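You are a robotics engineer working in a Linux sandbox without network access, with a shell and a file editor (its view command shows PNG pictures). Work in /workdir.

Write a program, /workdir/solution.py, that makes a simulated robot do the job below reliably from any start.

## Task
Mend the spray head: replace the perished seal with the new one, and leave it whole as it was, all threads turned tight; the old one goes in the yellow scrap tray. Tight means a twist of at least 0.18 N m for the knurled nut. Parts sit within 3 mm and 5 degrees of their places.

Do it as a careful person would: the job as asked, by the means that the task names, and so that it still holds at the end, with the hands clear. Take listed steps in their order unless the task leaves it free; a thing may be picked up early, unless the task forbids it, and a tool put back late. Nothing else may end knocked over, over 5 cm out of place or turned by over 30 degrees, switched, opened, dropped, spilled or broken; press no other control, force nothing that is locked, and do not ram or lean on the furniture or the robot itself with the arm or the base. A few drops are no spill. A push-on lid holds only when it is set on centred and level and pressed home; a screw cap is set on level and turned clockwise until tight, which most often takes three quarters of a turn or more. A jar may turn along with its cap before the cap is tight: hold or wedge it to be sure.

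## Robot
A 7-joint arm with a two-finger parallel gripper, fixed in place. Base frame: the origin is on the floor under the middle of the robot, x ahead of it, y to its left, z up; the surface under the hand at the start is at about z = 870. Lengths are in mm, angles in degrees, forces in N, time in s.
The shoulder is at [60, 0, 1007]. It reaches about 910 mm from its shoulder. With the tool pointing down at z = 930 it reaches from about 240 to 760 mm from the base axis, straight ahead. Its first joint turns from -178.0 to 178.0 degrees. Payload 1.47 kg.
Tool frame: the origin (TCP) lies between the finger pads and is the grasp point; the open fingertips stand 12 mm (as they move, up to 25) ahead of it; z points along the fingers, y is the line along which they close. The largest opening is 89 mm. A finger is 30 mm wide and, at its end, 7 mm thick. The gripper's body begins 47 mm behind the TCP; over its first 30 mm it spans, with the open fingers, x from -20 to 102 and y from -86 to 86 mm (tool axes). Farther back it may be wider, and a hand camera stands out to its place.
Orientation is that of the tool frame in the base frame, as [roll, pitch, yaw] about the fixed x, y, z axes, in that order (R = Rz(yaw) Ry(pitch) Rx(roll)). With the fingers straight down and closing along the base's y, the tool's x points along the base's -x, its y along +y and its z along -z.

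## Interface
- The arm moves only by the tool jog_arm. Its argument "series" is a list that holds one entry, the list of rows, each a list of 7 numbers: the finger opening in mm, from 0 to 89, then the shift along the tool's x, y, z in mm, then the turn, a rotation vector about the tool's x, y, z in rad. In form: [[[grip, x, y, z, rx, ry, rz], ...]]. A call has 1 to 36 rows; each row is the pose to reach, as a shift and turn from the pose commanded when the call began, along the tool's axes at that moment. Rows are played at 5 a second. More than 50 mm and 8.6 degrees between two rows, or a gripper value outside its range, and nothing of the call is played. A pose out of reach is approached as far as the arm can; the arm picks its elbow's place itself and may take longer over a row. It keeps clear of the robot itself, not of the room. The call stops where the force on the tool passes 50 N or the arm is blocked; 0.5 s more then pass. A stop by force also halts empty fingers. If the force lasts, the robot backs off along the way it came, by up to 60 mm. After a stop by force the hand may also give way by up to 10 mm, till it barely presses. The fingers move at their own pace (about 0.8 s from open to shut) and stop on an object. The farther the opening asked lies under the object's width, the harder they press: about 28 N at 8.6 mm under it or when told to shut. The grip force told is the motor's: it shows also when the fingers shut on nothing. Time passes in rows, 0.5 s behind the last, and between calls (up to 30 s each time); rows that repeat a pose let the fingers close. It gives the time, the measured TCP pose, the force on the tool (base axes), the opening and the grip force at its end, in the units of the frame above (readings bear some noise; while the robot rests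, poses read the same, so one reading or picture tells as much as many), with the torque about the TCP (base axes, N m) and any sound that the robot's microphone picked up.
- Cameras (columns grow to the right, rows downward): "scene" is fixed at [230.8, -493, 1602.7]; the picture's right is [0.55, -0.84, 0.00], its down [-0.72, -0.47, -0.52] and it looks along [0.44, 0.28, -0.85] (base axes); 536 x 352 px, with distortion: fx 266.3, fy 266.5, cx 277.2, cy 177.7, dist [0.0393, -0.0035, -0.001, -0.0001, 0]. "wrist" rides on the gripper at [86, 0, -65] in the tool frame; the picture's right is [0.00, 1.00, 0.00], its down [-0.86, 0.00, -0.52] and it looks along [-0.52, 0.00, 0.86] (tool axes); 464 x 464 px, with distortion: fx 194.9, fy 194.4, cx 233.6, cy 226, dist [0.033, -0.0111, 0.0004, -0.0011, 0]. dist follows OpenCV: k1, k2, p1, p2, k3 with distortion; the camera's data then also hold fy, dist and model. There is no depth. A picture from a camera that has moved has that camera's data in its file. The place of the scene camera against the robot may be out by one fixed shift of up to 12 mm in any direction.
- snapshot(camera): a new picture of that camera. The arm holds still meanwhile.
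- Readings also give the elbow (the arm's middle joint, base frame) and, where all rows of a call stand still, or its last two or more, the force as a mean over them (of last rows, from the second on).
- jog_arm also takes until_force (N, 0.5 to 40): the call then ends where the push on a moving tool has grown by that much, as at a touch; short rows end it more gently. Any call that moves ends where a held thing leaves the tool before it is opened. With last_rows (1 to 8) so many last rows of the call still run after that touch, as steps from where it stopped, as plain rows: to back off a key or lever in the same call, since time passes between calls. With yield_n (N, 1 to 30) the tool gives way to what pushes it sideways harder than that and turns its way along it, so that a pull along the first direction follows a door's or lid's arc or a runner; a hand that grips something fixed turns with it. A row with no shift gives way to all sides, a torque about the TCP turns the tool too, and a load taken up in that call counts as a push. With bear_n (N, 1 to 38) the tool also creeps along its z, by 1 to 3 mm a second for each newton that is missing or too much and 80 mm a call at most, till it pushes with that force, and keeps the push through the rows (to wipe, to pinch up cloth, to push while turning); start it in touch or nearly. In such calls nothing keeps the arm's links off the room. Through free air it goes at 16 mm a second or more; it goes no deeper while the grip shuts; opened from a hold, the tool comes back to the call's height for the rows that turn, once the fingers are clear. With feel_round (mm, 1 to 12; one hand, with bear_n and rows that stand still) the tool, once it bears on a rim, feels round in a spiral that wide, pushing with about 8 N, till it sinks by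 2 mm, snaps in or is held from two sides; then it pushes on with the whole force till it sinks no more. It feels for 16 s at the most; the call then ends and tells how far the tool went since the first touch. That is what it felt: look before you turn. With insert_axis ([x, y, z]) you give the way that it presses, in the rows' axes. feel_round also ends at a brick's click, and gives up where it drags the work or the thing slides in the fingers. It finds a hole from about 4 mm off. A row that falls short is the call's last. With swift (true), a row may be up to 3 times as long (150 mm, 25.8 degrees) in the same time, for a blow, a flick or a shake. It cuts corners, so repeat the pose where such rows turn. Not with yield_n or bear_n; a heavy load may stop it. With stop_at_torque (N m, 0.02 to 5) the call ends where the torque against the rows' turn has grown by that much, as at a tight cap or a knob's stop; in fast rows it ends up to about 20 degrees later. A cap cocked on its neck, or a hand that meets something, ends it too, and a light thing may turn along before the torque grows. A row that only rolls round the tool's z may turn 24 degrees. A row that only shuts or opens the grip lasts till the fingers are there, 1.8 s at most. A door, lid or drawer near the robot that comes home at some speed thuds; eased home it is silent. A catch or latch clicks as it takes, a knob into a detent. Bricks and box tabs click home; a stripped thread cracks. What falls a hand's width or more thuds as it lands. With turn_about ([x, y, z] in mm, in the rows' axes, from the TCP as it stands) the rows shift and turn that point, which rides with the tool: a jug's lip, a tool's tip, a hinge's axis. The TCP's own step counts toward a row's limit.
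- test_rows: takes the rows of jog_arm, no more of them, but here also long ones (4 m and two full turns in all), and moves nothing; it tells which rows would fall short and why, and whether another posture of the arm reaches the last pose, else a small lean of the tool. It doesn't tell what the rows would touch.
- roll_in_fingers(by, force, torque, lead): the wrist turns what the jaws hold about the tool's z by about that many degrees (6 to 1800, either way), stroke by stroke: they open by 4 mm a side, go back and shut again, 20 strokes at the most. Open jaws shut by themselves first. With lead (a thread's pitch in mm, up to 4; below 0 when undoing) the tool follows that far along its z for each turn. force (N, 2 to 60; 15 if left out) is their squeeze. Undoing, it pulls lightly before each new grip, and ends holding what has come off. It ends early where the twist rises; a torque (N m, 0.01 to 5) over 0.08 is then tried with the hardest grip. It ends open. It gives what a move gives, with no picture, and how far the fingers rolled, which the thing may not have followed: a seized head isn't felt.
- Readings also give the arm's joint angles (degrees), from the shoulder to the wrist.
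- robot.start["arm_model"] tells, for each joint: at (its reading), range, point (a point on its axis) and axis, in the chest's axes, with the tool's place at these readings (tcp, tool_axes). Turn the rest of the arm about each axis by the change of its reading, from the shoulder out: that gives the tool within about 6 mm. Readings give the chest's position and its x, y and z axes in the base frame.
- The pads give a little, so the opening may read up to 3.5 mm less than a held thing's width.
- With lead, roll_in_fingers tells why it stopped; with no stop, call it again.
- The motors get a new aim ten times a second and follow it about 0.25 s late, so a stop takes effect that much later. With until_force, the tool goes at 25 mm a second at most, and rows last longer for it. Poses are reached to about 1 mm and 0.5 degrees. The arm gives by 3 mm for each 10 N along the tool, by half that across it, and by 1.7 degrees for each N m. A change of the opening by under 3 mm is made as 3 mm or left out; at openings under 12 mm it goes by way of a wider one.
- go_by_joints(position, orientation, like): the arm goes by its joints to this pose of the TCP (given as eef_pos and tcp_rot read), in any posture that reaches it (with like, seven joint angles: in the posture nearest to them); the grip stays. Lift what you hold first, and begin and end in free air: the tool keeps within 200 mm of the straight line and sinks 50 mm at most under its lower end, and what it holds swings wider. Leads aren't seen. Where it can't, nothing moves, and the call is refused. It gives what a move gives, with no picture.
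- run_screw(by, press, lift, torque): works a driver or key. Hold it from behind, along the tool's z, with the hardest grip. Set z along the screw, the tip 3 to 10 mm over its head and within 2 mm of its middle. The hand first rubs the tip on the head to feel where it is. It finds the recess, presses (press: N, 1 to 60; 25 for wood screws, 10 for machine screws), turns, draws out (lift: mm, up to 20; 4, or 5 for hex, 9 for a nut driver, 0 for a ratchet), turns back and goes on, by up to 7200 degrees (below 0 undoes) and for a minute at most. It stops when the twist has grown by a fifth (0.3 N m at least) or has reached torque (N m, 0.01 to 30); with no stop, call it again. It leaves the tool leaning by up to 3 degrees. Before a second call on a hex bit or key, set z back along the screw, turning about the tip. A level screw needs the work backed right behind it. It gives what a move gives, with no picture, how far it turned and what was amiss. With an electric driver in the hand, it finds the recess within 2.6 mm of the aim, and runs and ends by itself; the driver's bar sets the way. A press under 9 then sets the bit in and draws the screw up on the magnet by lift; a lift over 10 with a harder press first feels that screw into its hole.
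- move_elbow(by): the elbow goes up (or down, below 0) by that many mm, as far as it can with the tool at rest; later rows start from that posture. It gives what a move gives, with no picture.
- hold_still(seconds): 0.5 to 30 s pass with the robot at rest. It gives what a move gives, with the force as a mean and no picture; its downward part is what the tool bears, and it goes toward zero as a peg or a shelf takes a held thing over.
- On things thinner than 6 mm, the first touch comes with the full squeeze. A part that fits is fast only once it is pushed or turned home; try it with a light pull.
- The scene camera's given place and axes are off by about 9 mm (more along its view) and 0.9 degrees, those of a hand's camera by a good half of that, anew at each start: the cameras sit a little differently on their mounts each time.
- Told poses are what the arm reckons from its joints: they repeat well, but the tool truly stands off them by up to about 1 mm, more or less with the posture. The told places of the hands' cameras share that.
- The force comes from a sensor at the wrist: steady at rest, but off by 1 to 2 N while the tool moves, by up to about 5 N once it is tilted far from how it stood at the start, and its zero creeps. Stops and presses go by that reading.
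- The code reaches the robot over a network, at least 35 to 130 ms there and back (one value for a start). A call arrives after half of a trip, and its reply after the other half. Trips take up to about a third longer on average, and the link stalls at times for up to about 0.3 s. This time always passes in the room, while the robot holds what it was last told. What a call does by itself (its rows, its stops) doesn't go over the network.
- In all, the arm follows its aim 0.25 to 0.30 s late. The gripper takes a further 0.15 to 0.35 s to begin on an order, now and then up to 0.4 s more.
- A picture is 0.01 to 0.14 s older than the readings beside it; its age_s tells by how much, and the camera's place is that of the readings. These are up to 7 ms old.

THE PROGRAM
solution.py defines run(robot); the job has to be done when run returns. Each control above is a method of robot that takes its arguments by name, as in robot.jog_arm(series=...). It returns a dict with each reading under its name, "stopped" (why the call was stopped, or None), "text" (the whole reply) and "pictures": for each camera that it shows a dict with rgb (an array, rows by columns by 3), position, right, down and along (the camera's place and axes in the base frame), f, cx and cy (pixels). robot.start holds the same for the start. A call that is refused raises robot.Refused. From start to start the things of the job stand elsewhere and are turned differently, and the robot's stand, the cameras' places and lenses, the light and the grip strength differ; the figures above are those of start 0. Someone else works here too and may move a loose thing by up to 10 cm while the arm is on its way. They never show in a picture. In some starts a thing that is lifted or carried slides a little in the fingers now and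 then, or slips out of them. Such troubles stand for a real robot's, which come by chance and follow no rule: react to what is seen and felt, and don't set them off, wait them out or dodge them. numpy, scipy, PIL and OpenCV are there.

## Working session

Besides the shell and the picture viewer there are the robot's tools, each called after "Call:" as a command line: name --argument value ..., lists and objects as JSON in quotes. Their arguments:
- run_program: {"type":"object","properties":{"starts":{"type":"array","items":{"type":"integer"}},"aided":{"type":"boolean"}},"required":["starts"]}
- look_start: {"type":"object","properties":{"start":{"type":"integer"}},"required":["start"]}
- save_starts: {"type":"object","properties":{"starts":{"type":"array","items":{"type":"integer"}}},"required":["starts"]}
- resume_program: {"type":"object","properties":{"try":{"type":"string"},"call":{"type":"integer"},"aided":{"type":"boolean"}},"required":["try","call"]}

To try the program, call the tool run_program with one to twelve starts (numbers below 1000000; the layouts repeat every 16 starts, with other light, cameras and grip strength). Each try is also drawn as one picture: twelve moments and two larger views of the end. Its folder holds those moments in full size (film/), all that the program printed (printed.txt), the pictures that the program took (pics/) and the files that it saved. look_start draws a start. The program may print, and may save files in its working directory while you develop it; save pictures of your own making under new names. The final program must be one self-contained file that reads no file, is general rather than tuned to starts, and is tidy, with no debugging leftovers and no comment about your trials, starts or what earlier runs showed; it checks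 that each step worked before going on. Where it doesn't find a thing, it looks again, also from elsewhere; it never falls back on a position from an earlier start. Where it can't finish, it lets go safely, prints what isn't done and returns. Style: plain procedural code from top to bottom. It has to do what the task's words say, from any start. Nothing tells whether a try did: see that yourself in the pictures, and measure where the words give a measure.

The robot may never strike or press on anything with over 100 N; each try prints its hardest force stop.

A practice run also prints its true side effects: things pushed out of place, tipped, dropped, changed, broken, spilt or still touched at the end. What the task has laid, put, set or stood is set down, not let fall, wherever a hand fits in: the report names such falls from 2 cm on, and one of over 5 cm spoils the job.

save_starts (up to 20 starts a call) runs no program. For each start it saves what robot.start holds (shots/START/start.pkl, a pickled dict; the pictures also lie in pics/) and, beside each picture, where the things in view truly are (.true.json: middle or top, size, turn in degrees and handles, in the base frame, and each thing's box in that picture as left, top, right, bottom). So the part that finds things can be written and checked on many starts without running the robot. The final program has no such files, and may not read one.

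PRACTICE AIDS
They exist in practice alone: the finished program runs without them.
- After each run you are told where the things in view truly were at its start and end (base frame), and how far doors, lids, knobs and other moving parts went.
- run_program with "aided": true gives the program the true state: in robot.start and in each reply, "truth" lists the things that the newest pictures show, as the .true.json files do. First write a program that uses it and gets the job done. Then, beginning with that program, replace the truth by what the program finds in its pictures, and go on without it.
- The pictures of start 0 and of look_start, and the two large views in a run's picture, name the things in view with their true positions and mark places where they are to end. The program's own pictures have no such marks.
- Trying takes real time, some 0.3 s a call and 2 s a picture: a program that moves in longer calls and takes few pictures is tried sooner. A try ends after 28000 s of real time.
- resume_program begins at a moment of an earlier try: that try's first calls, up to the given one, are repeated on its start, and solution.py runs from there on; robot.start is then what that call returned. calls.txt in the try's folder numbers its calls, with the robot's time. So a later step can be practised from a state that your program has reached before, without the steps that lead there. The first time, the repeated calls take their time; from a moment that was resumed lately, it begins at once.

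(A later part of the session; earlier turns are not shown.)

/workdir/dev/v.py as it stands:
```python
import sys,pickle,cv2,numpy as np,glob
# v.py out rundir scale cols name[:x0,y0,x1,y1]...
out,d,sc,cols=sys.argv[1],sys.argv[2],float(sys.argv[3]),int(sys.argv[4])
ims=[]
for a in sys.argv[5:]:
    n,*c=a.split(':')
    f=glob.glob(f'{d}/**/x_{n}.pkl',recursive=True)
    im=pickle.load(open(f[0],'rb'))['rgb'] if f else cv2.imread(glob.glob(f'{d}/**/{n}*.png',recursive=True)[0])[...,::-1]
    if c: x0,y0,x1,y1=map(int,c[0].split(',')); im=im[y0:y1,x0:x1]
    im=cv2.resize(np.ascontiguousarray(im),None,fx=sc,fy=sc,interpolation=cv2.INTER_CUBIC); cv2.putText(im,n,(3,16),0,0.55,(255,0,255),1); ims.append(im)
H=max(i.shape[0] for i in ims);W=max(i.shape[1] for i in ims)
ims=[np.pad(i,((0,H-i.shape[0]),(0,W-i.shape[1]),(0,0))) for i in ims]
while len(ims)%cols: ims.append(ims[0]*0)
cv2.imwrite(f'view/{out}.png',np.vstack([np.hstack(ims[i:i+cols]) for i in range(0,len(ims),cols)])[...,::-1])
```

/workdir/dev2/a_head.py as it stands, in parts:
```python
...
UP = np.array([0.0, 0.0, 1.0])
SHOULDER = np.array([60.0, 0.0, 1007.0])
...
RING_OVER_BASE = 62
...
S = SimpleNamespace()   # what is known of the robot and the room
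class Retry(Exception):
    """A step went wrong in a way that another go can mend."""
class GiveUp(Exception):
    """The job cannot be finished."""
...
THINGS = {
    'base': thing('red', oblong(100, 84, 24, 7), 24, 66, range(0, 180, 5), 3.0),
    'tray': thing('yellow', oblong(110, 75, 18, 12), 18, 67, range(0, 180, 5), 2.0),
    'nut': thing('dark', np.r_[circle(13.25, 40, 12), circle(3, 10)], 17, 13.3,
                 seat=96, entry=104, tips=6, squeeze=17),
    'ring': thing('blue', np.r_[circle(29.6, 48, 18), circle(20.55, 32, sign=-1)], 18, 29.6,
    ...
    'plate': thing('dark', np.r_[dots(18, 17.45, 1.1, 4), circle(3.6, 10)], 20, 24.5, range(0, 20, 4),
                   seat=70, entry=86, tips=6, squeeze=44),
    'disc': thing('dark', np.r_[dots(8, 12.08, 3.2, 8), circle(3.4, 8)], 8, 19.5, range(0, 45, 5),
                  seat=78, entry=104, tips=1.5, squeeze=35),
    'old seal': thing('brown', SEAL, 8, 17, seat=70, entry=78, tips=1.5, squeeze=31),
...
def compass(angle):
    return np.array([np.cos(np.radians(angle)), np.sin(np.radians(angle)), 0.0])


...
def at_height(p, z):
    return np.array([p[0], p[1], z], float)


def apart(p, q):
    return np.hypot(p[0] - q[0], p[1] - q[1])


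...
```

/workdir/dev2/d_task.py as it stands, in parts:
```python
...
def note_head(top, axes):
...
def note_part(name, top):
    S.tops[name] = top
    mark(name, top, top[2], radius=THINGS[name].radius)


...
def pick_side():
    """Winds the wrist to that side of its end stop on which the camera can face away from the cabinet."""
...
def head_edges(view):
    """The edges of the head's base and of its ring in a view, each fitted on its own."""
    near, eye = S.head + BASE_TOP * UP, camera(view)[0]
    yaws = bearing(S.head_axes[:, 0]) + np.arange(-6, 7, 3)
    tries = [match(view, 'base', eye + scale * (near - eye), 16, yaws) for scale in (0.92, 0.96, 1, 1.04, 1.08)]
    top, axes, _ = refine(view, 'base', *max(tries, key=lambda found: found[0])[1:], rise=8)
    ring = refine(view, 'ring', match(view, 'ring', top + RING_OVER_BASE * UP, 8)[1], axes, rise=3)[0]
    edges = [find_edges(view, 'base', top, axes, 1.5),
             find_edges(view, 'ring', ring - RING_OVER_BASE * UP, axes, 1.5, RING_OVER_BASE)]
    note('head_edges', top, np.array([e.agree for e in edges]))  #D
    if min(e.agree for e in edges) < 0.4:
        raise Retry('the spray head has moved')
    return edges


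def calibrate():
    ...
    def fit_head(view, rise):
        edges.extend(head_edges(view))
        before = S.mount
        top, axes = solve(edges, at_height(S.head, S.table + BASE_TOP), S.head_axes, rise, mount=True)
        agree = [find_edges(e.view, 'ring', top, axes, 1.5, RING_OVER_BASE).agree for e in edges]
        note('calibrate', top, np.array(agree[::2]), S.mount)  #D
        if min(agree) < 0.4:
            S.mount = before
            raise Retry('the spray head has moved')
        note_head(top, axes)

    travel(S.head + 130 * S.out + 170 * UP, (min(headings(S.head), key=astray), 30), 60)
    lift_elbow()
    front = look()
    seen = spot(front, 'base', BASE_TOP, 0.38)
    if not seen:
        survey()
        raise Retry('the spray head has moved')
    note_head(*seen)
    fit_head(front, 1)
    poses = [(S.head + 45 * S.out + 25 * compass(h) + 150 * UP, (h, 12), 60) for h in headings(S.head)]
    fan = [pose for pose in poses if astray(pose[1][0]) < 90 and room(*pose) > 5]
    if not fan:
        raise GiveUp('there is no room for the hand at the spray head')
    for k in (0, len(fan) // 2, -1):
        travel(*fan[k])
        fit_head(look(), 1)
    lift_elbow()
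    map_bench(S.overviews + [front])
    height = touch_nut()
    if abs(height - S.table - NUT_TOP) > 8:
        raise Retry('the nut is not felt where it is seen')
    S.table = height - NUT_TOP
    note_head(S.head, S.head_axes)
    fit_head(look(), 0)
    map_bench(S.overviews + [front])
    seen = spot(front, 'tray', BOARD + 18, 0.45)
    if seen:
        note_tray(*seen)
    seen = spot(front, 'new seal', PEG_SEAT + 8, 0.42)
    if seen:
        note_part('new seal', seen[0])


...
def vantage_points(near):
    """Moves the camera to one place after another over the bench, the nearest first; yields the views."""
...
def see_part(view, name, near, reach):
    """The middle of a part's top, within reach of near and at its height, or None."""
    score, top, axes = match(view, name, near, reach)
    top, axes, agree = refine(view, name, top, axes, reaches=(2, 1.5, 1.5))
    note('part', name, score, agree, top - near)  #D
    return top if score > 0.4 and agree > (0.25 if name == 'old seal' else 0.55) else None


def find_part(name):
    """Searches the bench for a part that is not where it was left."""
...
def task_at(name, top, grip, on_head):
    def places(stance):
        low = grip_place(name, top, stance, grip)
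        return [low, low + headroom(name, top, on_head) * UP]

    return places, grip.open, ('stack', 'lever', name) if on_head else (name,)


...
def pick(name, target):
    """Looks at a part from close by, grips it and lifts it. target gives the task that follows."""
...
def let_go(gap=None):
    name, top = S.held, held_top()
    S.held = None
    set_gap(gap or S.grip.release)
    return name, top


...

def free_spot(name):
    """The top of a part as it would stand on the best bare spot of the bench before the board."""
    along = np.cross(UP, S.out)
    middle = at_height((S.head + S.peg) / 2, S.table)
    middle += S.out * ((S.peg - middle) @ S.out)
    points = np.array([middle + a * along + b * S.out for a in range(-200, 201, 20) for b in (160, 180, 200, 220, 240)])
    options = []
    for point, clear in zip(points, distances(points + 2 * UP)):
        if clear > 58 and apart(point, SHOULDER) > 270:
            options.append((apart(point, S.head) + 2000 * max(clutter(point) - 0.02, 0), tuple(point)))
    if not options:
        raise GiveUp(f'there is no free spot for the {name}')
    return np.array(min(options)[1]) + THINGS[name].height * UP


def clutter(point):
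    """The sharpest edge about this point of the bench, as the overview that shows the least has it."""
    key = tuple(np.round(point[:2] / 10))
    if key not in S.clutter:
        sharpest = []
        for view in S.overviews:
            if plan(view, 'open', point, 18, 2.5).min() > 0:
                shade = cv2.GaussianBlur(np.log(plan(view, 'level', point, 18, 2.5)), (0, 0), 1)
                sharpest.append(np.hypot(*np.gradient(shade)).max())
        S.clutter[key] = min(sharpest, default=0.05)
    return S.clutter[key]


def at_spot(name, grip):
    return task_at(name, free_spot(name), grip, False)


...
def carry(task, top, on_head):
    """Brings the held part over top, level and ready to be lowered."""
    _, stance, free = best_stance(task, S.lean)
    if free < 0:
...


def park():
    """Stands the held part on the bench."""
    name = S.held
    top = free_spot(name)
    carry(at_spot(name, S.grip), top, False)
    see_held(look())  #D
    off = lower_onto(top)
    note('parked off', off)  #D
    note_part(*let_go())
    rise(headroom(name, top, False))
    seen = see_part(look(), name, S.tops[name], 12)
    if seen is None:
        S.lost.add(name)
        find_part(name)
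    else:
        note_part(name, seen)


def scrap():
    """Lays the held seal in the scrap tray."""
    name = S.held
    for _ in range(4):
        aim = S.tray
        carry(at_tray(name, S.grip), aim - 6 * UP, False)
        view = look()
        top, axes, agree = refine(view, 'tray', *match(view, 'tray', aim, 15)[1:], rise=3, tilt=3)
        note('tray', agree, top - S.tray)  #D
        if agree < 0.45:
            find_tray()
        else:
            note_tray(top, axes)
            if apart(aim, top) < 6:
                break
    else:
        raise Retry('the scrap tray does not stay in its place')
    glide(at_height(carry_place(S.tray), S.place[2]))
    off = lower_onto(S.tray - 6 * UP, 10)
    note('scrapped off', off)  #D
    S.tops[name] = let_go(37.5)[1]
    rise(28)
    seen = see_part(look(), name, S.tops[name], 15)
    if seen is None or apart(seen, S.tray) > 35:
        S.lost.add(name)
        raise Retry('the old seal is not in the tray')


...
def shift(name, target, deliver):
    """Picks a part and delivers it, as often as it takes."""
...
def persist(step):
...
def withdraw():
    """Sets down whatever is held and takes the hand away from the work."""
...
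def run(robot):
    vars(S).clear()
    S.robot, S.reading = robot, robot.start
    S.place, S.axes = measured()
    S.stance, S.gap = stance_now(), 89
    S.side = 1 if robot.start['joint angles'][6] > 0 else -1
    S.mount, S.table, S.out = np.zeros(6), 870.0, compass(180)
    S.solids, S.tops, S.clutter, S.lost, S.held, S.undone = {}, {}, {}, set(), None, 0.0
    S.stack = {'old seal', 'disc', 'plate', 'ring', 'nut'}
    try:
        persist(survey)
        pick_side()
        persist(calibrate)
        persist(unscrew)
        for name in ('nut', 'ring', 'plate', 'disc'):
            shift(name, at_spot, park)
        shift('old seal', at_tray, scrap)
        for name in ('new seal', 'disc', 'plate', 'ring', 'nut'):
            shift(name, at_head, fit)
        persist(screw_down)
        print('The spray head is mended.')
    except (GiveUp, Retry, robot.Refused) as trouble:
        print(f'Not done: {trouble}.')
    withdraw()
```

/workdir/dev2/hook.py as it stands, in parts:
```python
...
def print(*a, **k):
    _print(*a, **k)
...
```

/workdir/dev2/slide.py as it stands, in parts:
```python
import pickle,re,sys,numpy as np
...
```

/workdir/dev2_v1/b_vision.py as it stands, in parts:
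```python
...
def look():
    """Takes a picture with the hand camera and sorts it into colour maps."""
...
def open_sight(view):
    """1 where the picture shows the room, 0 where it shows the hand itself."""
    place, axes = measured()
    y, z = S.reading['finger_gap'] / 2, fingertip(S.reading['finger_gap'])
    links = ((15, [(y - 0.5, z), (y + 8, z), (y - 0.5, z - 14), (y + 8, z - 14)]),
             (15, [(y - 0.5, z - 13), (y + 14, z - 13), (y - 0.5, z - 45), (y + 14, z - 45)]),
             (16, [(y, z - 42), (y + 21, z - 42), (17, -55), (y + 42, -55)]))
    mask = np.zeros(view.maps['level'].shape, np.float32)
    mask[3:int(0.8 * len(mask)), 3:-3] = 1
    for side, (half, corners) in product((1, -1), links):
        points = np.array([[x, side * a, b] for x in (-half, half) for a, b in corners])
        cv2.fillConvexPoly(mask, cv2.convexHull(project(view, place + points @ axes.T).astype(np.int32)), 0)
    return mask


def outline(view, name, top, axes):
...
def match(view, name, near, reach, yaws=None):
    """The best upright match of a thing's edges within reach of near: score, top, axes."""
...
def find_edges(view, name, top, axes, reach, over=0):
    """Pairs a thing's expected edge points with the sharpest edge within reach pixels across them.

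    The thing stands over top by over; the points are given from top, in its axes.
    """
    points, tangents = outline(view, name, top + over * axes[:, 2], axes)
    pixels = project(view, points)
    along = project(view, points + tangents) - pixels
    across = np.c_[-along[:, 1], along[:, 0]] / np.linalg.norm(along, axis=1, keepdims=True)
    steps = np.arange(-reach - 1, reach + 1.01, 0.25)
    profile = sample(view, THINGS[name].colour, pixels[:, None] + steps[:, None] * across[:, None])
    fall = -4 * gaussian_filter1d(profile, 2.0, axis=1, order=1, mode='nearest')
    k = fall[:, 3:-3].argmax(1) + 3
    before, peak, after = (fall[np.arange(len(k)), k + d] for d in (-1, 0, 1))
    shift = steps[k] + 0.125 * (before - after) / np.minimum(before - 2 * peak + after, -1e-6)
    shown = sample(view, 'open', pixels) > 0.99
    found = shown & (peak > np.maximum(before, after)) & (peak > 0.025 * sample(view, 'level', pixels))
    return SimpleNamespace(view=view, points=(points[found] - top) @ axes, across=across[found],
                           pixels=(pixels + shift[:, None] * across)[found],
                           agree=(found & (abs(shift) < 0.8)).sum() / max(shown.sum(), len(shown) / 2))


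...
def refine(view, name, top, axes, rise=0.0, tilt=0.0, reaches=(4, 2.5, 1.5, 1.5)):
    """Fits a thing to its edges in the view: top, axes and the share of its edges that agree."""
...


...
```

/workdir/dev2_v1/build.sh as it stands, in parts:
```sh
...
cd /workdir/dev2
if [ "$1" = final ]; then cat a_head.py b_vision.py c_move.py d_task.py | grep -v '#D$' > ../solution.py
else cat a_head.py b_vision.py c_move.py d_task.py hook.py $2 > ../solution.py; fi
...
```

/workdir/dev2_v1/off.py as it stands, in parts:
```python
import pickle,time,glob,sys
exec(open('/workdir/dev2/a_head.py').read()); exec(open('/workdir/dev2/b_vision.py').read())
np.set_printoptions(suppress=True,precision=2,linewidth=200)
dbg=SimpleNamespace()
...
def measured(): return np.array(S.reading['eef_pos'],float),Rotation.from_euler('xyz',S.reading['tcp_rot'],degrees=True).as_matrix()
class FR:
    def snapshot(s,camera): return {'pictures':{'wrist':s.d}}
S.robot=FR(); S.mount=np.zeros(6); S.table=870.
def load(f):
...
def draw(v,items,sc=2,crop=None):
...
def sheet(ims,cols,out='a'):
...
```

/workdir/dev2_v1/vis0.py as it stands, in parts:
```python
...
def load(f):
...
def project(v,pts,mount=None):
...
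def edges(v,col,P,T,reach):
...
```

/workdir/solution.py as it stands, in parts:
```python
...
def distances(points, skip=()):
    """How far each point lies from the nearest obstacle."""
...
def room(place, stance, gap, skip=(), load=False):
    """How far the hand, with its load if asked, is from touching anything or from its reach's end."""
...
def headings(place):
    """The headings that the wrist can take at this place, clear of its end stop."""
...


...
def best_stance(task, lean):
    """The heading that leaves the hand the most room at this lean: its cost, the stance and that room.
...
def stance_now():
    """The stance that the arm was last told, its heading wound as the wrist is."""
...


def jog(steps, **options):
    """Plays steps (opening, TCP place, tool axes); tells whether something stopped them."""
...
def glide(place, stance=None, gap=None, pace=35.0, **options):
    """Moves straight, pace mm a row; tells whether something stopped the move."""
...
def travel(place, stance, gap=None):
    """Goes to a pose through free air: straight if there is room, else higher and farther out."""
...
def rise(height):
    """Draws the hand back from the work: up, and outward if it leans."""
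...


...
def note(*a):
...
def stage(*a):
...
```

```bash
cd /workdir; python3 dev/v.py a runs/022_start104 1.0 2 37 38 41 42; python3 - <<'E'
import pickle
for n in (38,41):
    d=pickle.load(open(f'runs/022_start104/x_{n}.pkl','rb'))
    print([t for t in d['truth'] if 'plate' in t['name']])
E
ls runs/022_start104/ | grep -v x_ | tr '\n' ' '; ls runs/022_start104/film; sed -n '211,216p' runs/022_start104/calls.txt | cut -c1-300
```

```text
[{'name': 'spray plate', 'centre': [465.0, -124.0, 885.0], 'size': [49.0, 49.0, 20.0], 'yaw': 36.0, 'tilt': 167, 'foot_top_z': [869.0, 901.0]}]
[{'name': 'spray plate', 'centre': [465.0, -124.0, 885.0], 'size': [49.0, 49.0, 20.0], 'yaw': 36.0, 'tilt': 167, 'foot_top_z': [869.0, 901.0]}]
calls.txt ck_0.pkl ck_10.pkl ck_102.pkl ck_118.pkl ck_134.pkl ck_168.pkl ck_184.pkl ck_204.pkl ck_26.pkl ck_72.pkl ck_86.pkl ck_views.pkl film film.png log.txt pics printed.txt solution.py 00_0s.png
01_25s.png
02_42s.png
03_66s.png
04_90s.png
05_115s.png
06_143s.png
07_178s.png
08_226s.png
09_280s.png
10_329s.png
11_392s.png
211 350.9 s jog_arm
212 352.3 s jog_arm
213 354.0 s jog_arm
214 355.3 s jog_arm
215 355.4 s snapshot
216 358.8 s jog_arm
```

View /workdir/view/a.png

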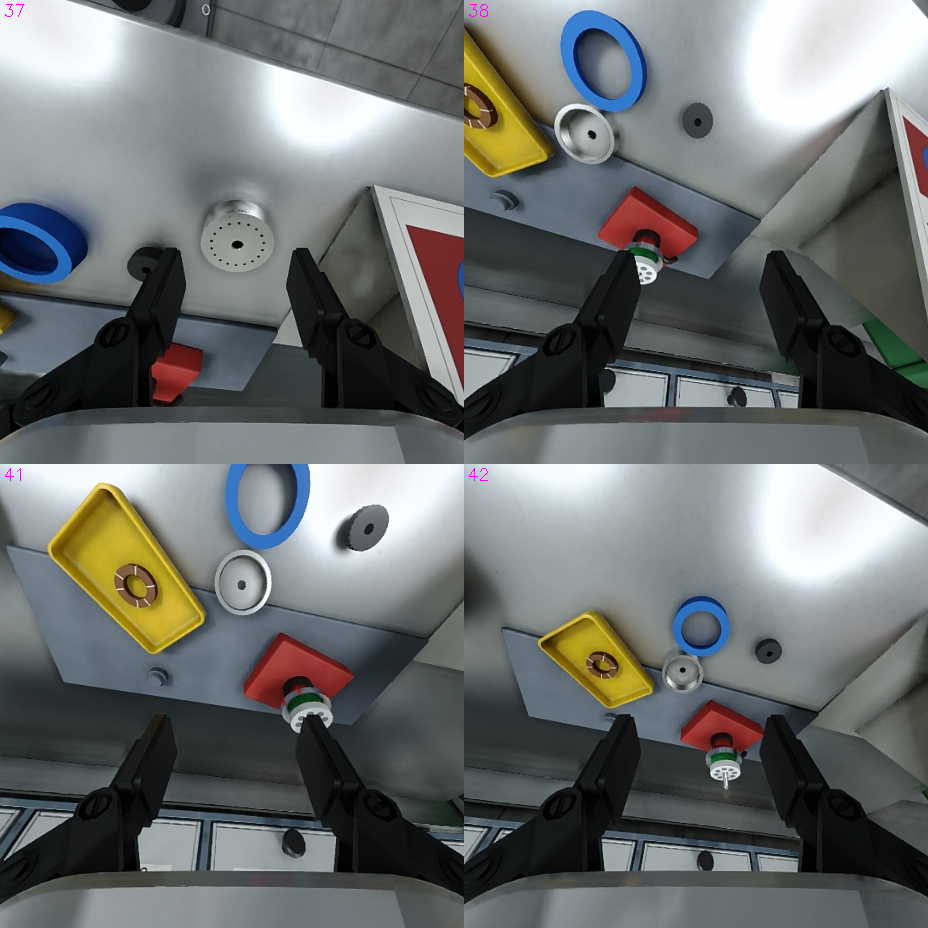

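```bash
cd /workdir; cat > dev2/lg <<'E'
#!/bin/bash
sed -E "s/ e \[[^]]*\] \[[^]]*\]//; s/ J \[[^]]*\]//; s/\{'(stop|out of).*//" | cut -c1-${1:-170}
E
chmod +x dev2/lg; echo 147; grep -vE "^  #|^travel|TRUE" runs/022_start147/log.txt | dev2/lg | head -42;  echo 164; sed -n '/===== calib/,/===== unscrew/p' runs/022_start164/log.txt | grep -vE "^  #|^travel|TRUE" | dev2/lg | head -14; echo 107; sed -n '/===== ring park/,$p' runs/022_start107/log.txt | dev2/lg | head -16; grep cabinet runs/022_start107/log.txt | tail -1; echo 108; sed -n '/===== old seal/,$p' runs/022_start108/log.txt | grep -vE "^travel" | dev2/lg | sed -n '8,32p'; echo 104; grep -A3 "^scrapped" runs/022_start104/log.txt | dev2/lg; grep "^part old" runs/022_*/log.txt | awk '!s[$1]++'
```

```text
147
===== survey after call 0
#2 pic 1
spot base 0.61 [ 509.13 -353.15  902.  ]
spot new seal 0.15 [911.23 311.37 895.  ]
spot tray 0 None
#5 pic 2
spot base 0.61 [ 508.91 -353.31  902.  ]
spot new seal 0.15 [873.82 290.14 895.  ]
spot tray 0 None
#7 pic 3
spot base 0.53 [ 507.76 -347.1   902.  ]
spot new seal 0.54 [ 428.37 -470.59  895.  ]
spot tray 0.72 [ 351.37 -503.48  896.  ]
#10 pic 4
spot base 0.6 [ 507.92 -350.47  902.  ]
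spot new seal 0.68 [ 427.89 -473.53  895.  ]
spot tray 0.8 [ 348.77 -506.72  896.  ]
cabinet 135.95 23.85 head n 102.0 seal n 77.12
===== calibrate after call 10
#13 pic 5
spot base 0.59 [ 509.46 -351.16  902.  ]
head_edges [ 512.1  -352.75  902.47] [0.78 0.56]
calibrate [ 512.53 -351.65  901.99] [0.71] [-0.02  0.27 -0.14  0.07  0.19  0.35]
#15 pic 6
head_edges [ 511.85 -351.82  903.3 ] [0.72 0.46]
calibrate [ 514.27 -355.47  902.56] [0.69 0.63] [-0.49  3.28  3.02  0.24 -0.3   0.67]
#17 pic 7
head_edges [ 511.1  -354.32  901.8 ] [0.75 0.29]
>>> the spray head has moved; trying again
#20 pic 8
spot base 0.57 [ 511.93 -354.13  902.  ]
head_edges [ 514.55 -355.75  902.46] [0.76 0.55]
calibrate [ 512.24 -351.65  901.98] [0.73] [-0.04  0.77 -0.35  0.23  0.2   0.38]
#22 pic 9
head_edges [ 511.29 -351.62  903.32] [0.74 0.26]
>>> the spray head has moved; trying again
#25 pic 10
spot base 0.6 [ 508.74 -349.72  902.  ]
head_edges [ 512.31 -351.9   901.64] [0.78 0.49]
calibrate [ 512.49 -351.69  901.98] [0.71] [-0.    0.58 -0.33  0.1   0.22  0.4 ]
#27 pic 11
head_edges [ 511.81 -351.36  903.05] [0.74 0.23]
164
===== calibrate after call 13
#16 pic 5
spot base 0.63 [ 645.91 -134.97  902.  ]
head_edges [ 652.27 -141.76  895.87] [0.81 0.66]
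calibrate [ 650.92 -141.83  901.79] [0.82] [-0.04  6.45 -3.68  0.32 -0.17 -0.3 ]
#18 pic 6
head_edges [ 647.85 -140.15  902.52] [0.76 0.39]
>>> the spray head has moved; trying again
#21 pic 7
spot base 0.65 [ 650.43 -141.23  902.  ]
head_edges [ 650.38 -141.64  902.3 ] [0.84 0.76]
calibrate [ 649.96 -141.2   901.75] [0.84] [ 0.    7.81 -4.25  0.74 -0.18 -0.34]
#23 pic 8
head_edges [ 647.04 -139.46  902.58] [0.77 0.68]
107
===== ring park after call 86
stance [533.0, 0.0] room 19.64
travel 3 needed 9.3 has 17.43
  #87 173.7 3 g70  [419.2, 62.5, 1022.4] F [-0.2, 0.2, 0.1] T 0.0 g 70.3 0.1  
  #88 175.2 4 g70  [555.4, 63.7, 1021.2] F [-0.7, -0.3, 0.0] T 0.01 g 70.3 0.1  
  #89 176.0 1 g70  [554.5, 63.2, 1008.0] F [0.1, -0.2, -0.1] T 0.01 g 70.3 0.2  
#90 pic 14
head 0.61 0.74 [ 0.03  0.13 32.  ] -0.07
  #91 178.5 9 g70 u4 [555.1, 63.2, 973.4] F [-0.1, -0.2, -0.2] T 0.0 g 70.3 0.1  
  #92 179.9 1 g56  [555.0, 63.2, 973.2] F [-0.2, 0.0, 0.0] T 0.01 g 58.1 6.1  
  #93 182.1 8 g56 u5 [554.8, 63.2, 1008.4] F [0.0, 0.2, -0.3] T 0.01 g 58.1 6.5  
>>> there is no room for the hand as it holds the ring; trying again
>>> there is no room for the hand as it holds the ring; trying again
>>> there is no room for the hand as it holds the ring; trying again
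>>> there is no room for the hand as it holds the ring; trying again
>>> there is no room for the hand as it holds the ring; trying again
cabinet -179.64 29.9 head n 110.0 seal n 66.36
108
  #143 266.1 10 g45 u4 [650.1, -123.6, 968.7] F [0.5, 0.2, 0.0] T -0.04 g 43.9 0.1  
  #144 268.1 1 g31  [650.1, -123.3, 969.8] F [0.6, -0.3, 2.2] T 0.01 g 34.1 7.7  
  #145 270.5 9 g31 u5 [649.5, -123.0, 1008.9] F [0.3, 0.1, -0.4] T -0.03 g 33.1 6.6  
  #146 272.1 1 g31  [649.6, -123.1, 1022.7] F [0.3, -0.2, -0.3] T -0.01 g 33.1 7.2  
  #147 273.7 5 g31  [594.4, -280.6, 1022.3] F [0.2, 0.1, -0.4] T -0.01 g 33.1 6.3  
  #148 274.9 3 g31  [615.6, -302.2, 932.4] F [0.4, -0.2, -0.4] T -0.01 g 33.1 6.4  
#149 pic 24
      TRUE perished seal (621.0, -309.0, 905.0, -136.0, 2)
tray 0.58 [ 5.14  0.15 -1.45]
  #150 275.9 1 g31  [620.7, -301.5, 931.3] F [0.2, 0.2, -0.5] T -0.03 g 33.1 6.4  
  #151 277.5 5 g31 u3 [621.0, -301.9, 913.2] F [0.3, -0.2, -0.3] T 0.0 g 33.1 6.7  
  #152 280.2 19 g31 u3 [621.5, -302.2, 909.3] F [0.6, -0.2, 0.9] T -0.01 g 33.1 6.2 stopped in row 10: the force on the tool changed by as much as was ask 
scrapped off -1.05
  #153 281.4 1 g38  [621.4, -302.1, 909.1] F [0.1, 0.1, -0.1] T -0.01 g 37.6 0.1  
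  #154 282.6 3 g38  [621.0, -301.7, 937.0] F [0.4, 0.0, -0.2] T -0.03 g 37.6 0.0  
#155 pic 25
      TRUE perished seal (627.0, -309.0, 882.0, -136.0, 7)
part old seal 0.28 0.24 [ 4.85 -5.    0.  ]
>>> the old seal is not in the tray; trying again
  #156 284.0 3 g70  [599.7, -280.3, 1032.0] F [0.0, -0.1, -0.3] T 0.01 g 69.5 0.0  
  #157 285.4 4 g70  [599.4, -279.3, 1033.0] F [0.4, -0.1, -0.3] T -0.01 g 69.5 0.1  
  #158 286.1 1 g70  [599.1, -279.8, 1032.1] F [0.5, 0.1, -0.4] T -0.01 g 69.5 0.1  
#159 pic 26
part old seal 0.56 0.88 [-0.63 -0.01  0.  ]
stance [493.0, 33.0] room 1.42
104
scrapped off 3.43
  #149 267.6 1 g38  [414.3, -205.1, 911.5] F [-0.4, -0.3, 0.6] T -0.01 g 37.6 0.1  
  #150 268.8 3 g38  [413.6, -204.4, 939.3] F [-0.6, -0.1, 0.4] T -0.01 g 37.6 0.0  
#151 pic 25
--
scrapped off -0.91
  #166 287.2 1 g38  [414.8, -204.4, 907.4] F [-0.3, -0.4, 0.6] T -0.01 g 37.6 0.0  
  #167 288.4 3 g38  [415.0, -204.5, 936.0] F [-0.3, -0.3, 0.1] T 0.0 g 37.6 0.0  
#168 pic 30
runs/022_start104/log.txt:part old seal 0.57 0.13 [-1.3   1.67  0.  ]
runs/022_start105/log.txt:part old seal 0.61 0.75 [ 0.44 -0.7   0.  ]
runs/022_start106/log.txt:part old seal 0.63 0.78 [0.97 0.45 0.  ]
runs/022_start108/log.txt:part old seal 0.28 0.24 [ 4.85 -5.    0.  ]
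runs/022_start111/log.txt:part old seal 0.61 0.76 [-0.26 -1.25  0.  ]
runs/022_start113/log.txt:part old seal 0.63 0.8 [-0.98 -0.31  0.  ]
runs/022_start130/log.txt:part old seal 0.57 0.73 [ 0.16 -0.41  0.  ]
runs/022_start164/log.txt:part old seal 0.61 0.67 [-1.41 -1.09  0.  ]
runs/022_start181/log.txt:part old seal 0.61 0.69 [0.52 0.61 0.  ]
```

```bash
cd /workdir/dev2; cat > t10.py <<'E'
exec(open('/workdir/dev2/off.py').read())
ims=[]
for f,names in [('022_start147/x_7',['ring']),('022_start147/x_9',['ring']),('022_start164/x_6',['ring']),('022_start108/x_25',['old seal']),('022_start104/x_25',['old seal']),('022_start108/x_26',['old seal'])]:
    v=load(f'/workdir/runs/{f}.pkl'); S.mount=v.d['mount']; S.table=v.d['table']
    n=names[0]; t=v.truth[{'ring':'guard ring','old seal':'perished seal'}[n]]; near=np.array(t['centre'])+[0,0,THINGS[n].height/2]
    sc,top,ax=match(v,n,near,15)
    for rise,tilt in((0,0),(3,0),(8,0),(5,5)):
        a,b,c=refine(v,n,top,ax,rise,tilt)
        print(f,round(sc,2),rise,tilt,a-near,np.degrees(np.arccos(b[2,2])).round(1),round(c,2))
    u=project(v,near).astype(int)
    ims.append(draw(v,[(n,a,b)],2,(max(u[0]-90,0),max(u[1]-80,0),max(u[0]-90,0)+180,max(u[1]-80,0)+160)))
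sheet(ims,3)
E
python3 t10.py
```

```text
022_start147/x_7 0.54 0 0 [1.35 4.74 0.  ] 0.0 0.78
022_start147/x_7 0.54 3 0 [-4.9   5.13  4.9 ] 0.0 0.15
022_start147/x_7 0.54 8 0 [-4.57  5.1   4.66] 0.0 0.28
022_start147/x_7 0.54 5 5 [-4.57  5.07  4.67] 0.3 0.34
022_start147/x_9 0.55 0 0 [2.53 6.88 0.  ] 0.0 0.62
022_start147/x_9 0.55 3 0 [-4.61 10.68  5.53] 0.0 0.31
022_start147/x_9 0.55 8 0 [-4.55 10.65  5.46] 0.0 0.25
022_start147/x_9 0.55 5 5 [-3.29  9.9   4.45] 1.1 0.43
022_start164/x_6 0.58 0 0 [4.32 7.53 0.  ] 0.0 0.68
022_start164/x_6 0.58 3 0 [3.51 7.93 0.77] 0.0 0.65
022_start164/x_6 0.58 8 0 [1.32 9.31 2.59] 0.0 0.61
022_start164/x_6 0.58 5 5 [-0.26 10.26  3.78] 0.3 0.4
022_start108/x_25 0.25 0 0 [ 7.65 -6.39  0.  ] 0.0 0.22
022_start108/x_25 0.25 3 0 [-3.92  2.98  9.44] 0.0 0.24
022_start108/x_25 0.25 8 0 [-14.27  11.08  16.8 ] 0.0 0.33
022_start108/x_25 0.25 5 5 [-4.87  5.9   9.45] 12.4 0.33
022_start104/x_25 0.62 0 0 [-0.18  0.17  0.  ] 0.0 0.75
022_start104/x_25 0.62 3 0 [ 0.31 -1.19 -1.98] 0.0 0.8
022_start104/x_25 0.62 8 0 [ 0.31 -1.2  -1.98] 0.0 0.8
022_start104/x_25 0.62 5 5 [ 0.38 -1.49 -3.32] 4.9 0.9
022_start108/x_26 0.54 0 0 [-0.47  0.71  0.  ] 0.0 0.62
022_start108/x_26 0.54 3 0 [ 1.03 -1.64 -4.2 ] 0.0 0.81
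022_start108/x_26 0.54 8 0 [  3.31  -4.97 -10.13] 0.0 0.9
022_start108/x_26 0.54 5 5 [ 2.42 -3.39 -6.79] 5.5 0.81
```

View /workdir/view/a.png

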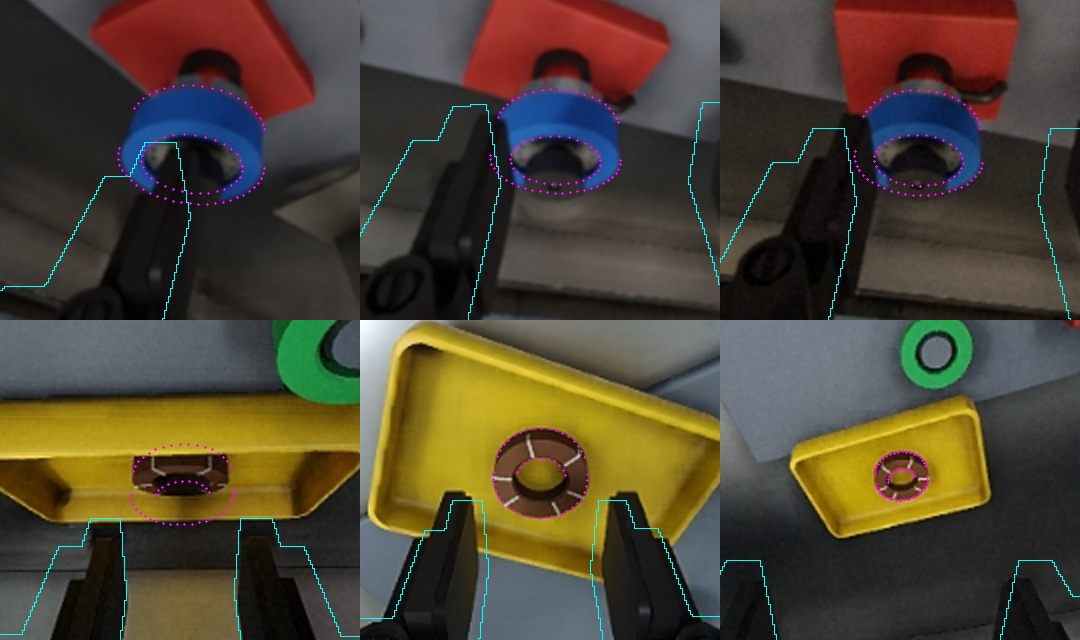

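```bash
cd /workdir; python3 dev2/slide.py runs/022_start{104,105,106,108,109,111,113,130,164,181}; for s in 104 105 106 108 109 111 113 130 164 181; do f=runs/022_start$s/log.txt; echo -n "$s dabs: "; grep "^dab" $f | awk '{print $2}' | uniq -c | tr '\n' ' ' | tr -s ' '; grep -E "^(parked|scrapped|fitted) off" $f | awk '{printf "%s ", $NF}'; grep -c "^part" $f; done; python3 - <<'E'
import pickle
d=pickle.load(open('shots/0/start.pkl','rb'))
print([j['range'] for j in d['arm_model']['joints']] if 'joints' in d['arm_model'] else d['arm_model'])
E
```

```text
start104 nut -1,0,22/0 | ring -1,1,18/1 | plate -1,0,18/0 | disc -1,-1,22/0 | new 0,0,21/5 | disc 0,0,21/0
start105 nut 1,1,22/0 | ring 1,1,19/0 | plate -0,1,18/1 | disc -0,-0,21/1 | new 1,0,21/2 | disc 1,-0,22/0 | plate -1,0,19/0 | ring -0,-22,29/0 | nut 0,0,22/1
start106 nut 1,-1,23/0 | ring 0,1,19/1 | plate 0,-0,18/0 | disc 1,-0,22/0 | new 1,-0,21/4 | disc 1,1,22/0 | plate 0,-0,18/0 | ring -0,-22,30/0 | nut 1,-0,22/1
start108 nut 0,-0,24/0 | ring -0,-1,19/1 | plate -0,-0,19/1 | disc -0,-0,20/0
start109 nut 0,-1,23/0 | ring 1,-0,19/0
start111 nut 1,-0,23/0 | ring 1,0,19/1 | plate 1,1,19/1 | disc 1,0,21/0 | new 1,1,21/3 | disc 1,0,23/0 | plate 1,0,20/0 | ring 0,-21,31/0 | nut 1,0,24/1
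start113 nut 0,0,23/0 | ring -0,0,19/0 | plate -0,1,18/0 | disc -1,-0,21/1 | new -0,-0,22/3 | disc 1,0,22/0 | plate -1,0,19/0 | ring 0,-21,29/0 | nut -1,-0,22/1
start130 nut -0,-0,22/0 | ring -0,1,18/1 | plate -1,0,19/0 | disc -1,1,21/1 | new -1,0,21/5 | disc -1,0,21/0 | plate -0,0,18/0 | ring 0,-22,28/0 | nut -1,0,21/1
start164 nut 1,-1,23/0 | ring 1,-1,18/1 | plate -0,-1,19/1 | disc 1,-1,21/1 | new 0,-1,23/0 | disc -0,-1,21/1 | plate -0,-1,18/0 | ring 0,-22,30/0 | nut 0,-0,23/1
start181 nut 0,-0,22/0 | ring 1,-0,19/1 | plate 1,0,19/0 | disc -0,0,22/0 | new 2,0,20/4 | disc -1,1,22/0 | plate -0,0,19/0 | ring -1,-22,29/0 | nut 0,1,22/0
104 dabs:  1 new 1 disc 0.2 0.1 -0.3 0.2 3.43 -0.91 0.1 -0.7 24
105 dabs:  1 new 1 disc 1 plate 1 ring 1 nut 0.3 0.4 -0.0 0.1 -1.32 -0.1 0.0 0.5 -0.28 -0.0 14
106 dabs:  1 new 1 disc 1 plate 1 ring 1 nut 0.2 0.2 -0.9 0.0 0.21 0.1 -0.3 -0.4 -0.1 -0.4 14
108 dabs: 0.6 0.0 -0.5 0.1 -1.05 56
109 dabs: 0.39 0.3 12
111 dabs:  1 new 1 disc 1 plate 1 ring 1 nut 0.3 -0.0 -0.29 -0.01 -1.0 0.1 0.09 0.21 -0.4 -0.1 14
113 dabs:  1 new 1 disc 1 plate 1 ring 1 nut 0.3 -0.1 -0.4 0.0 -0.5 -0.0 -0.09 0.01 -0.39 -0.01 14
130 dabs:  1 new 1 disc 1 plate 1 ring 2 nut 0.2 -0.1 -0.1 0.29 -0.89 -0.01 -0.01 0.2 0.54 -0.4 14
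164 dabs:  2 new 1 disc 1 plate 1 ring 1 nut 0.29 0.3 -0.5 -0.2 -1.19 0.1 -0.0 0.3 0.25 0.29 17
181 dabs:  1 new 1 disc 1 plate 1 ring 1 nut 0.2 0.19 -0.3 0.1 -0.59 0.4 -0.01 0.5 0.11 0.1 14
{'at': [-111.68, -51.46, 40.23, 97.27, 36.06, 120.96, 116.54], 'range': [[-175.0, 175.0], [-116.0, 118.0], [-175.0, 175.0], [-3.0, 181.0], [-175.0, 175.0], [-95.0, 178.0], [-175.0, 175.0]], 'point': [[60.0, 0.0, 0.0], [60.0, 0.0, 0.0], [144.7, 213.0, 182.6], [167.0, 177.2, 213.9], [325.0, -36.3, 443.5], [325.0, -36.3, 443.5], [359.0, -104.2, 346.5]], 'axis': [[0.0, 0.0, 1.0], [0.9293, -0.3694, 0.0], [0.289, 0.7269, 0.623], [0.8581, 0.0918, -0.5052], [0.3844, -0.7672, 0.5135], [0.8941, 0.4479, -0.0001], [-0.0006, 0.0009, -1.0]], 'slides': [False, False, False, False, False, False, False], 'tcp': [358.9, -104.1, 196.7], 'tool_axes': [[-1.0, -0.0011, 0.0006], [-0.0011, 1.0, 0.0009], [-0.0006, 0.0009, -1.0]]}
```

```bash
cd /workdir/dev2; python3 - <<'E'
def sub(f,a,b):
    s=open(f).read(); assert s.count(a)==1,(f,a,s.count(a)); open(f,'w').write(s.replace(a,b))
def cut(f,a,b,new):
    s=open(f).read(); i=s.index(a); j=s.index(b,i); open(f,'w').write(s[:i]+new+s[j:])
sub('b_vision.py',"""0)
    return mask
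""","""0)
    return mask if S.calibrated else cv2.erode(mask, np.ones((25, 25), np.uint8))
""")
sub('b_vision.py',"return SimpleNamespace(view=view, points=","return SimpleNamespace(view=view, name=name, over=over, points=")
sub('b_vision.py',"""SimpleNamespace(view=view, name=name, over=over, points=(points[found] - top) @ axes, across=across[found],
                           pixels=""","""SimpleNamespace(view=view, name=name, over=over, points=(points[found] - top) @ axes,
                           across=across[found], pixels=""")
sub('d_task.py',"S.mount, S.table, S.out = np.zeros(6), 870.0, compass(180)","S.mount, S.calibrated, S.table, S.out = np.zeros(6), False, 870.0, compass(180)")
sub('d_task.py',"""    if min(e.agree for e in edges) < 0.4:
        raise Retry('the spray head has moved')
    return edges
""","""    if edges[0].agree < 0.4:
        raise Retry('the spray head has moved')
    return [e for e in edges if e.agree > 0.4]
""")
sub('d_task.py',"""        agree = [find_edges(e.view, 'ring', top, axes, 1.5, RING_OVER_BASE).agree for e in edges]
        note('calibrate', top, np.array(agree[::2]), S.mount)  #D
        if min(agree) < 0.4:
""","""        agree = [find_edges(e.view, e.name, top, axes, 1.5, e.over).agree for e in edges]
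        note('calibrate', top, np.array(agree), S.mount)  #D
        if min(agree) < 0.3:
""")
sub('d_task.py',"poses = [(S.head + 45 * S.out + 25 * compass(h) + 150 * UP, (h, 12), 60) for h in headings(S.head)]","poses = [(S.head + 30 * S.out + 38 * compass(h) + 150 * UP, (h, 12), 76) for h in headings(S.head)]")
sub('d_task.py',"(min(headings(S.head), key=astray), 30), 60)","(min(headings(S.head), key=astray), 30), 76)")
sub('d_task.py',"""    note_head(S.head, S.head_axes)
    fit_head(look(), 0)
""","""    note_head(S.head, S.head_axes)
    S.calibrated = True
    fit_head(look(), 0)
""")
cut('d_task.py','def free_spot(name):','def clutter','''def free_spot(name, grip, lean=0):
    """The top of a part as it would stand on the best bare spot of the bench before the board."""
    along = np.cross(UP, S.out)
    middle = at_height((S.head + S.peg) / 2, S.table)
    middle += S.out * ((S.peg - middle) @ S.out)
    points = np.array([middle + a * along + b * S.out for a in range(-200, 201, 20) for b in range(160, 241, 20)])
    points = points[distances(points + 2 * UP) > 58]
    for point in sorted(points, key=lambda p: apart(p, S.head) + 2000 * max(clutter(p) - 0.02, 0)):
        top = point + THINGS[name].height * UP
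        if apart(point, SHOULDER) > 270 and best_stance(task_at(name, top, grip, False), lean)[2] > 8:
            return top
    raise GiveUp(f'there is no free spot for the {name}')


''')
sub('d_task.py',"return task_at(name, free_spot(name), grip, False)","return task_at(name, free_spot(name, grip), grip, False)")
sub('d_task.py',"""    top = free_spot(name)
    carry(at_spot(name, S.grip), top, False)
""","""    top = free_spot(name, S.grip, S.lean)
    carry(task_at(name, top, S.grip, False), top, False)
""")
sub('d_task.py',"""    note_part(*let_go())
""","""    note_part(name, at_height(let_go()[1], top[2]))
""")
sub('d_task.py',"""    S.tops[name] = let_go(37.5)[1]
    rise(28)
    seen = see_part(look(), name, S.tops[name], 15)
    if seen is None or apart(seen, S.tray) > 35:
        S.lost.add(name)
        raise Retry('the old seal is not in the tray')
""","""    S.tops[name] = at_height(let_go(37.5)[1], S.tray[2] - 6)
    rise(28)
    if see_part(look(), name, S.tops[name], 15) is None:
        find_part(name)
    if apart(S.tops[name], S.tray) > 35:
        raise Retry('the old seal is not in the tray')
""")
sub('a_head.py',"seat=70, entry=86, tips=6, squeeze=44)","seat=70, entry=86, tips=6, squeeze=40)")
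sub('a_head.py',"seat=78, entry=104, tips=1.5, squeeze=35)","seat=78, entry=104, tips=1.5, squeeze=31)")
E
sed -i 's/^S.robot=FR(); /S.calibrated=True; S.robot=FR(); /' off.py
cat > x_drop.py <<'E'

import random as _rd
_N={'nut':'knurled nut','ring':'guard ring','plate':'spray plate','disc':'swirl disc','old seal':'perished seal','new seal':'new seal'}
def _truth(name):
    for t in dbg.truth or []:
        if t['name']==_N[name]: return t
def _photo(name, n=2):
    S.reading['t']; r=S.robot.snapshot(camera='scene'); dbg.calls+=1; t=_truth(name)
    near=np.array(t['centre'],float) if t else S.tops[name]
    for k,(view,_) in enumerate(vantage_points(near)):
        t=_truth(name) or t
        if k+1>=n and t: break
        if k>4: break
    return t
def _run(robot):
    rnd=_rd.Random(int(abs(robot.start['eef_pos'][0]*1000+robot.start['pictures']['wrist']['f']*100)))
    vars(S).clear()
    S.robot, S.reading = robot, robot.start
    S.place, S.axes = measured()
    S.stance, S.gap = stance_now(), 89
    S.side = 1 if robot.start['joint angles'][6] > 0 else -1
    S.mount, S.calibrated, S.table, S.out = np.zeros(6), False, 870.0, compass(180)
    S.solids, S.tops, S.clutter, S.lost, S.held, S.undone = {}, {}, {}, set(), None, 0.0
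    S.stack = {'old seal', 'disc', 'plate', 'ring', 'nut'}
    persist(survey); pick_side(); persist(calibrate); persist(unscrew)
    for name in ('nut', 'ring', 'plate', 'disc'):
        shift(name, at_spot, park)
    stage('drops')
    alive=['nut','disc','plate','ring']; out=[]
    for rnd_k in range(4):
        for name in list(alive):
            try:
                pick(name, at_head)
                lean=S.lean
                glide(at_height(S.place,S.table+152))
                a=S.place.copy(); b=at_height(S.head,a[2]); n=int(apart(a,b)/35)+1; k0=rnd.randint(0,n-2)
                if rnd_k==3:
                    glide(S.place,(S.stance[0],30 if rnd.random()<.5 else -30)); k0=0; b=a+(b-a)*.4
                g=S.gap; S.held=None; wide=S.grip.open
                jog([(g if k<k0 else wide, a+(b-a)*min(k+1,n)/n, S.axes) for k in range(n+3)])
                glide(S.place+40*S.out,(S.stance[0],0))
                S.tops[name]=at_height((a+b)/2,S.table)
                t=_photo(name,1)
                note('DROP',name,rnd_k,k0,n,t and (t['centre'],t['tilt'],t['foot_top_z']),'pic',dbg.n)
                out.append(f"{name[0]}{rnd_k}:{t and t['tilt']}@{t and int(t['foot_top_z'][0]-870)}")
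                if t is None: alive.remove(name); continue
                note_part(name,np.array([*t['centre'][:2],t['foot_top_z'][1]]))
                if t['tilt']>4 or t['foot_top_z'][0]>885:
                    alive.remove(name)
                    for dh,o in ((0,25),(45,50),(-45,50)):
                        h=min(headings(S.tops[name]),key=astray)+dh
                        h=min(headings(S.tops[name]),key=lambda x:abs(x-h))
                        p=at_height(S.tops[name]+(o-45)*compass(h)+25*S.out,S.table+135)
                        if room(p,(h,0),80)>5: travel(p,(h,0),80); look(); note('ODD',name,dbg.n)
            except (Retry,GiveUp) as e:
                note('ERR',name,e); out.append(f'{name[0]}{rnd_k}:ERR'); alive.remove(name)
                if S.held: park()
    print(' '.join(out))
    withdraw()
E
./build.sh dev x_drop.py; python3 - <<'E'
s=open('/workdir/solution.py').read()
print(s.count('_run('), s.count('_run = run'))
E
```

```text
1369 ../solution.py
2 1
```

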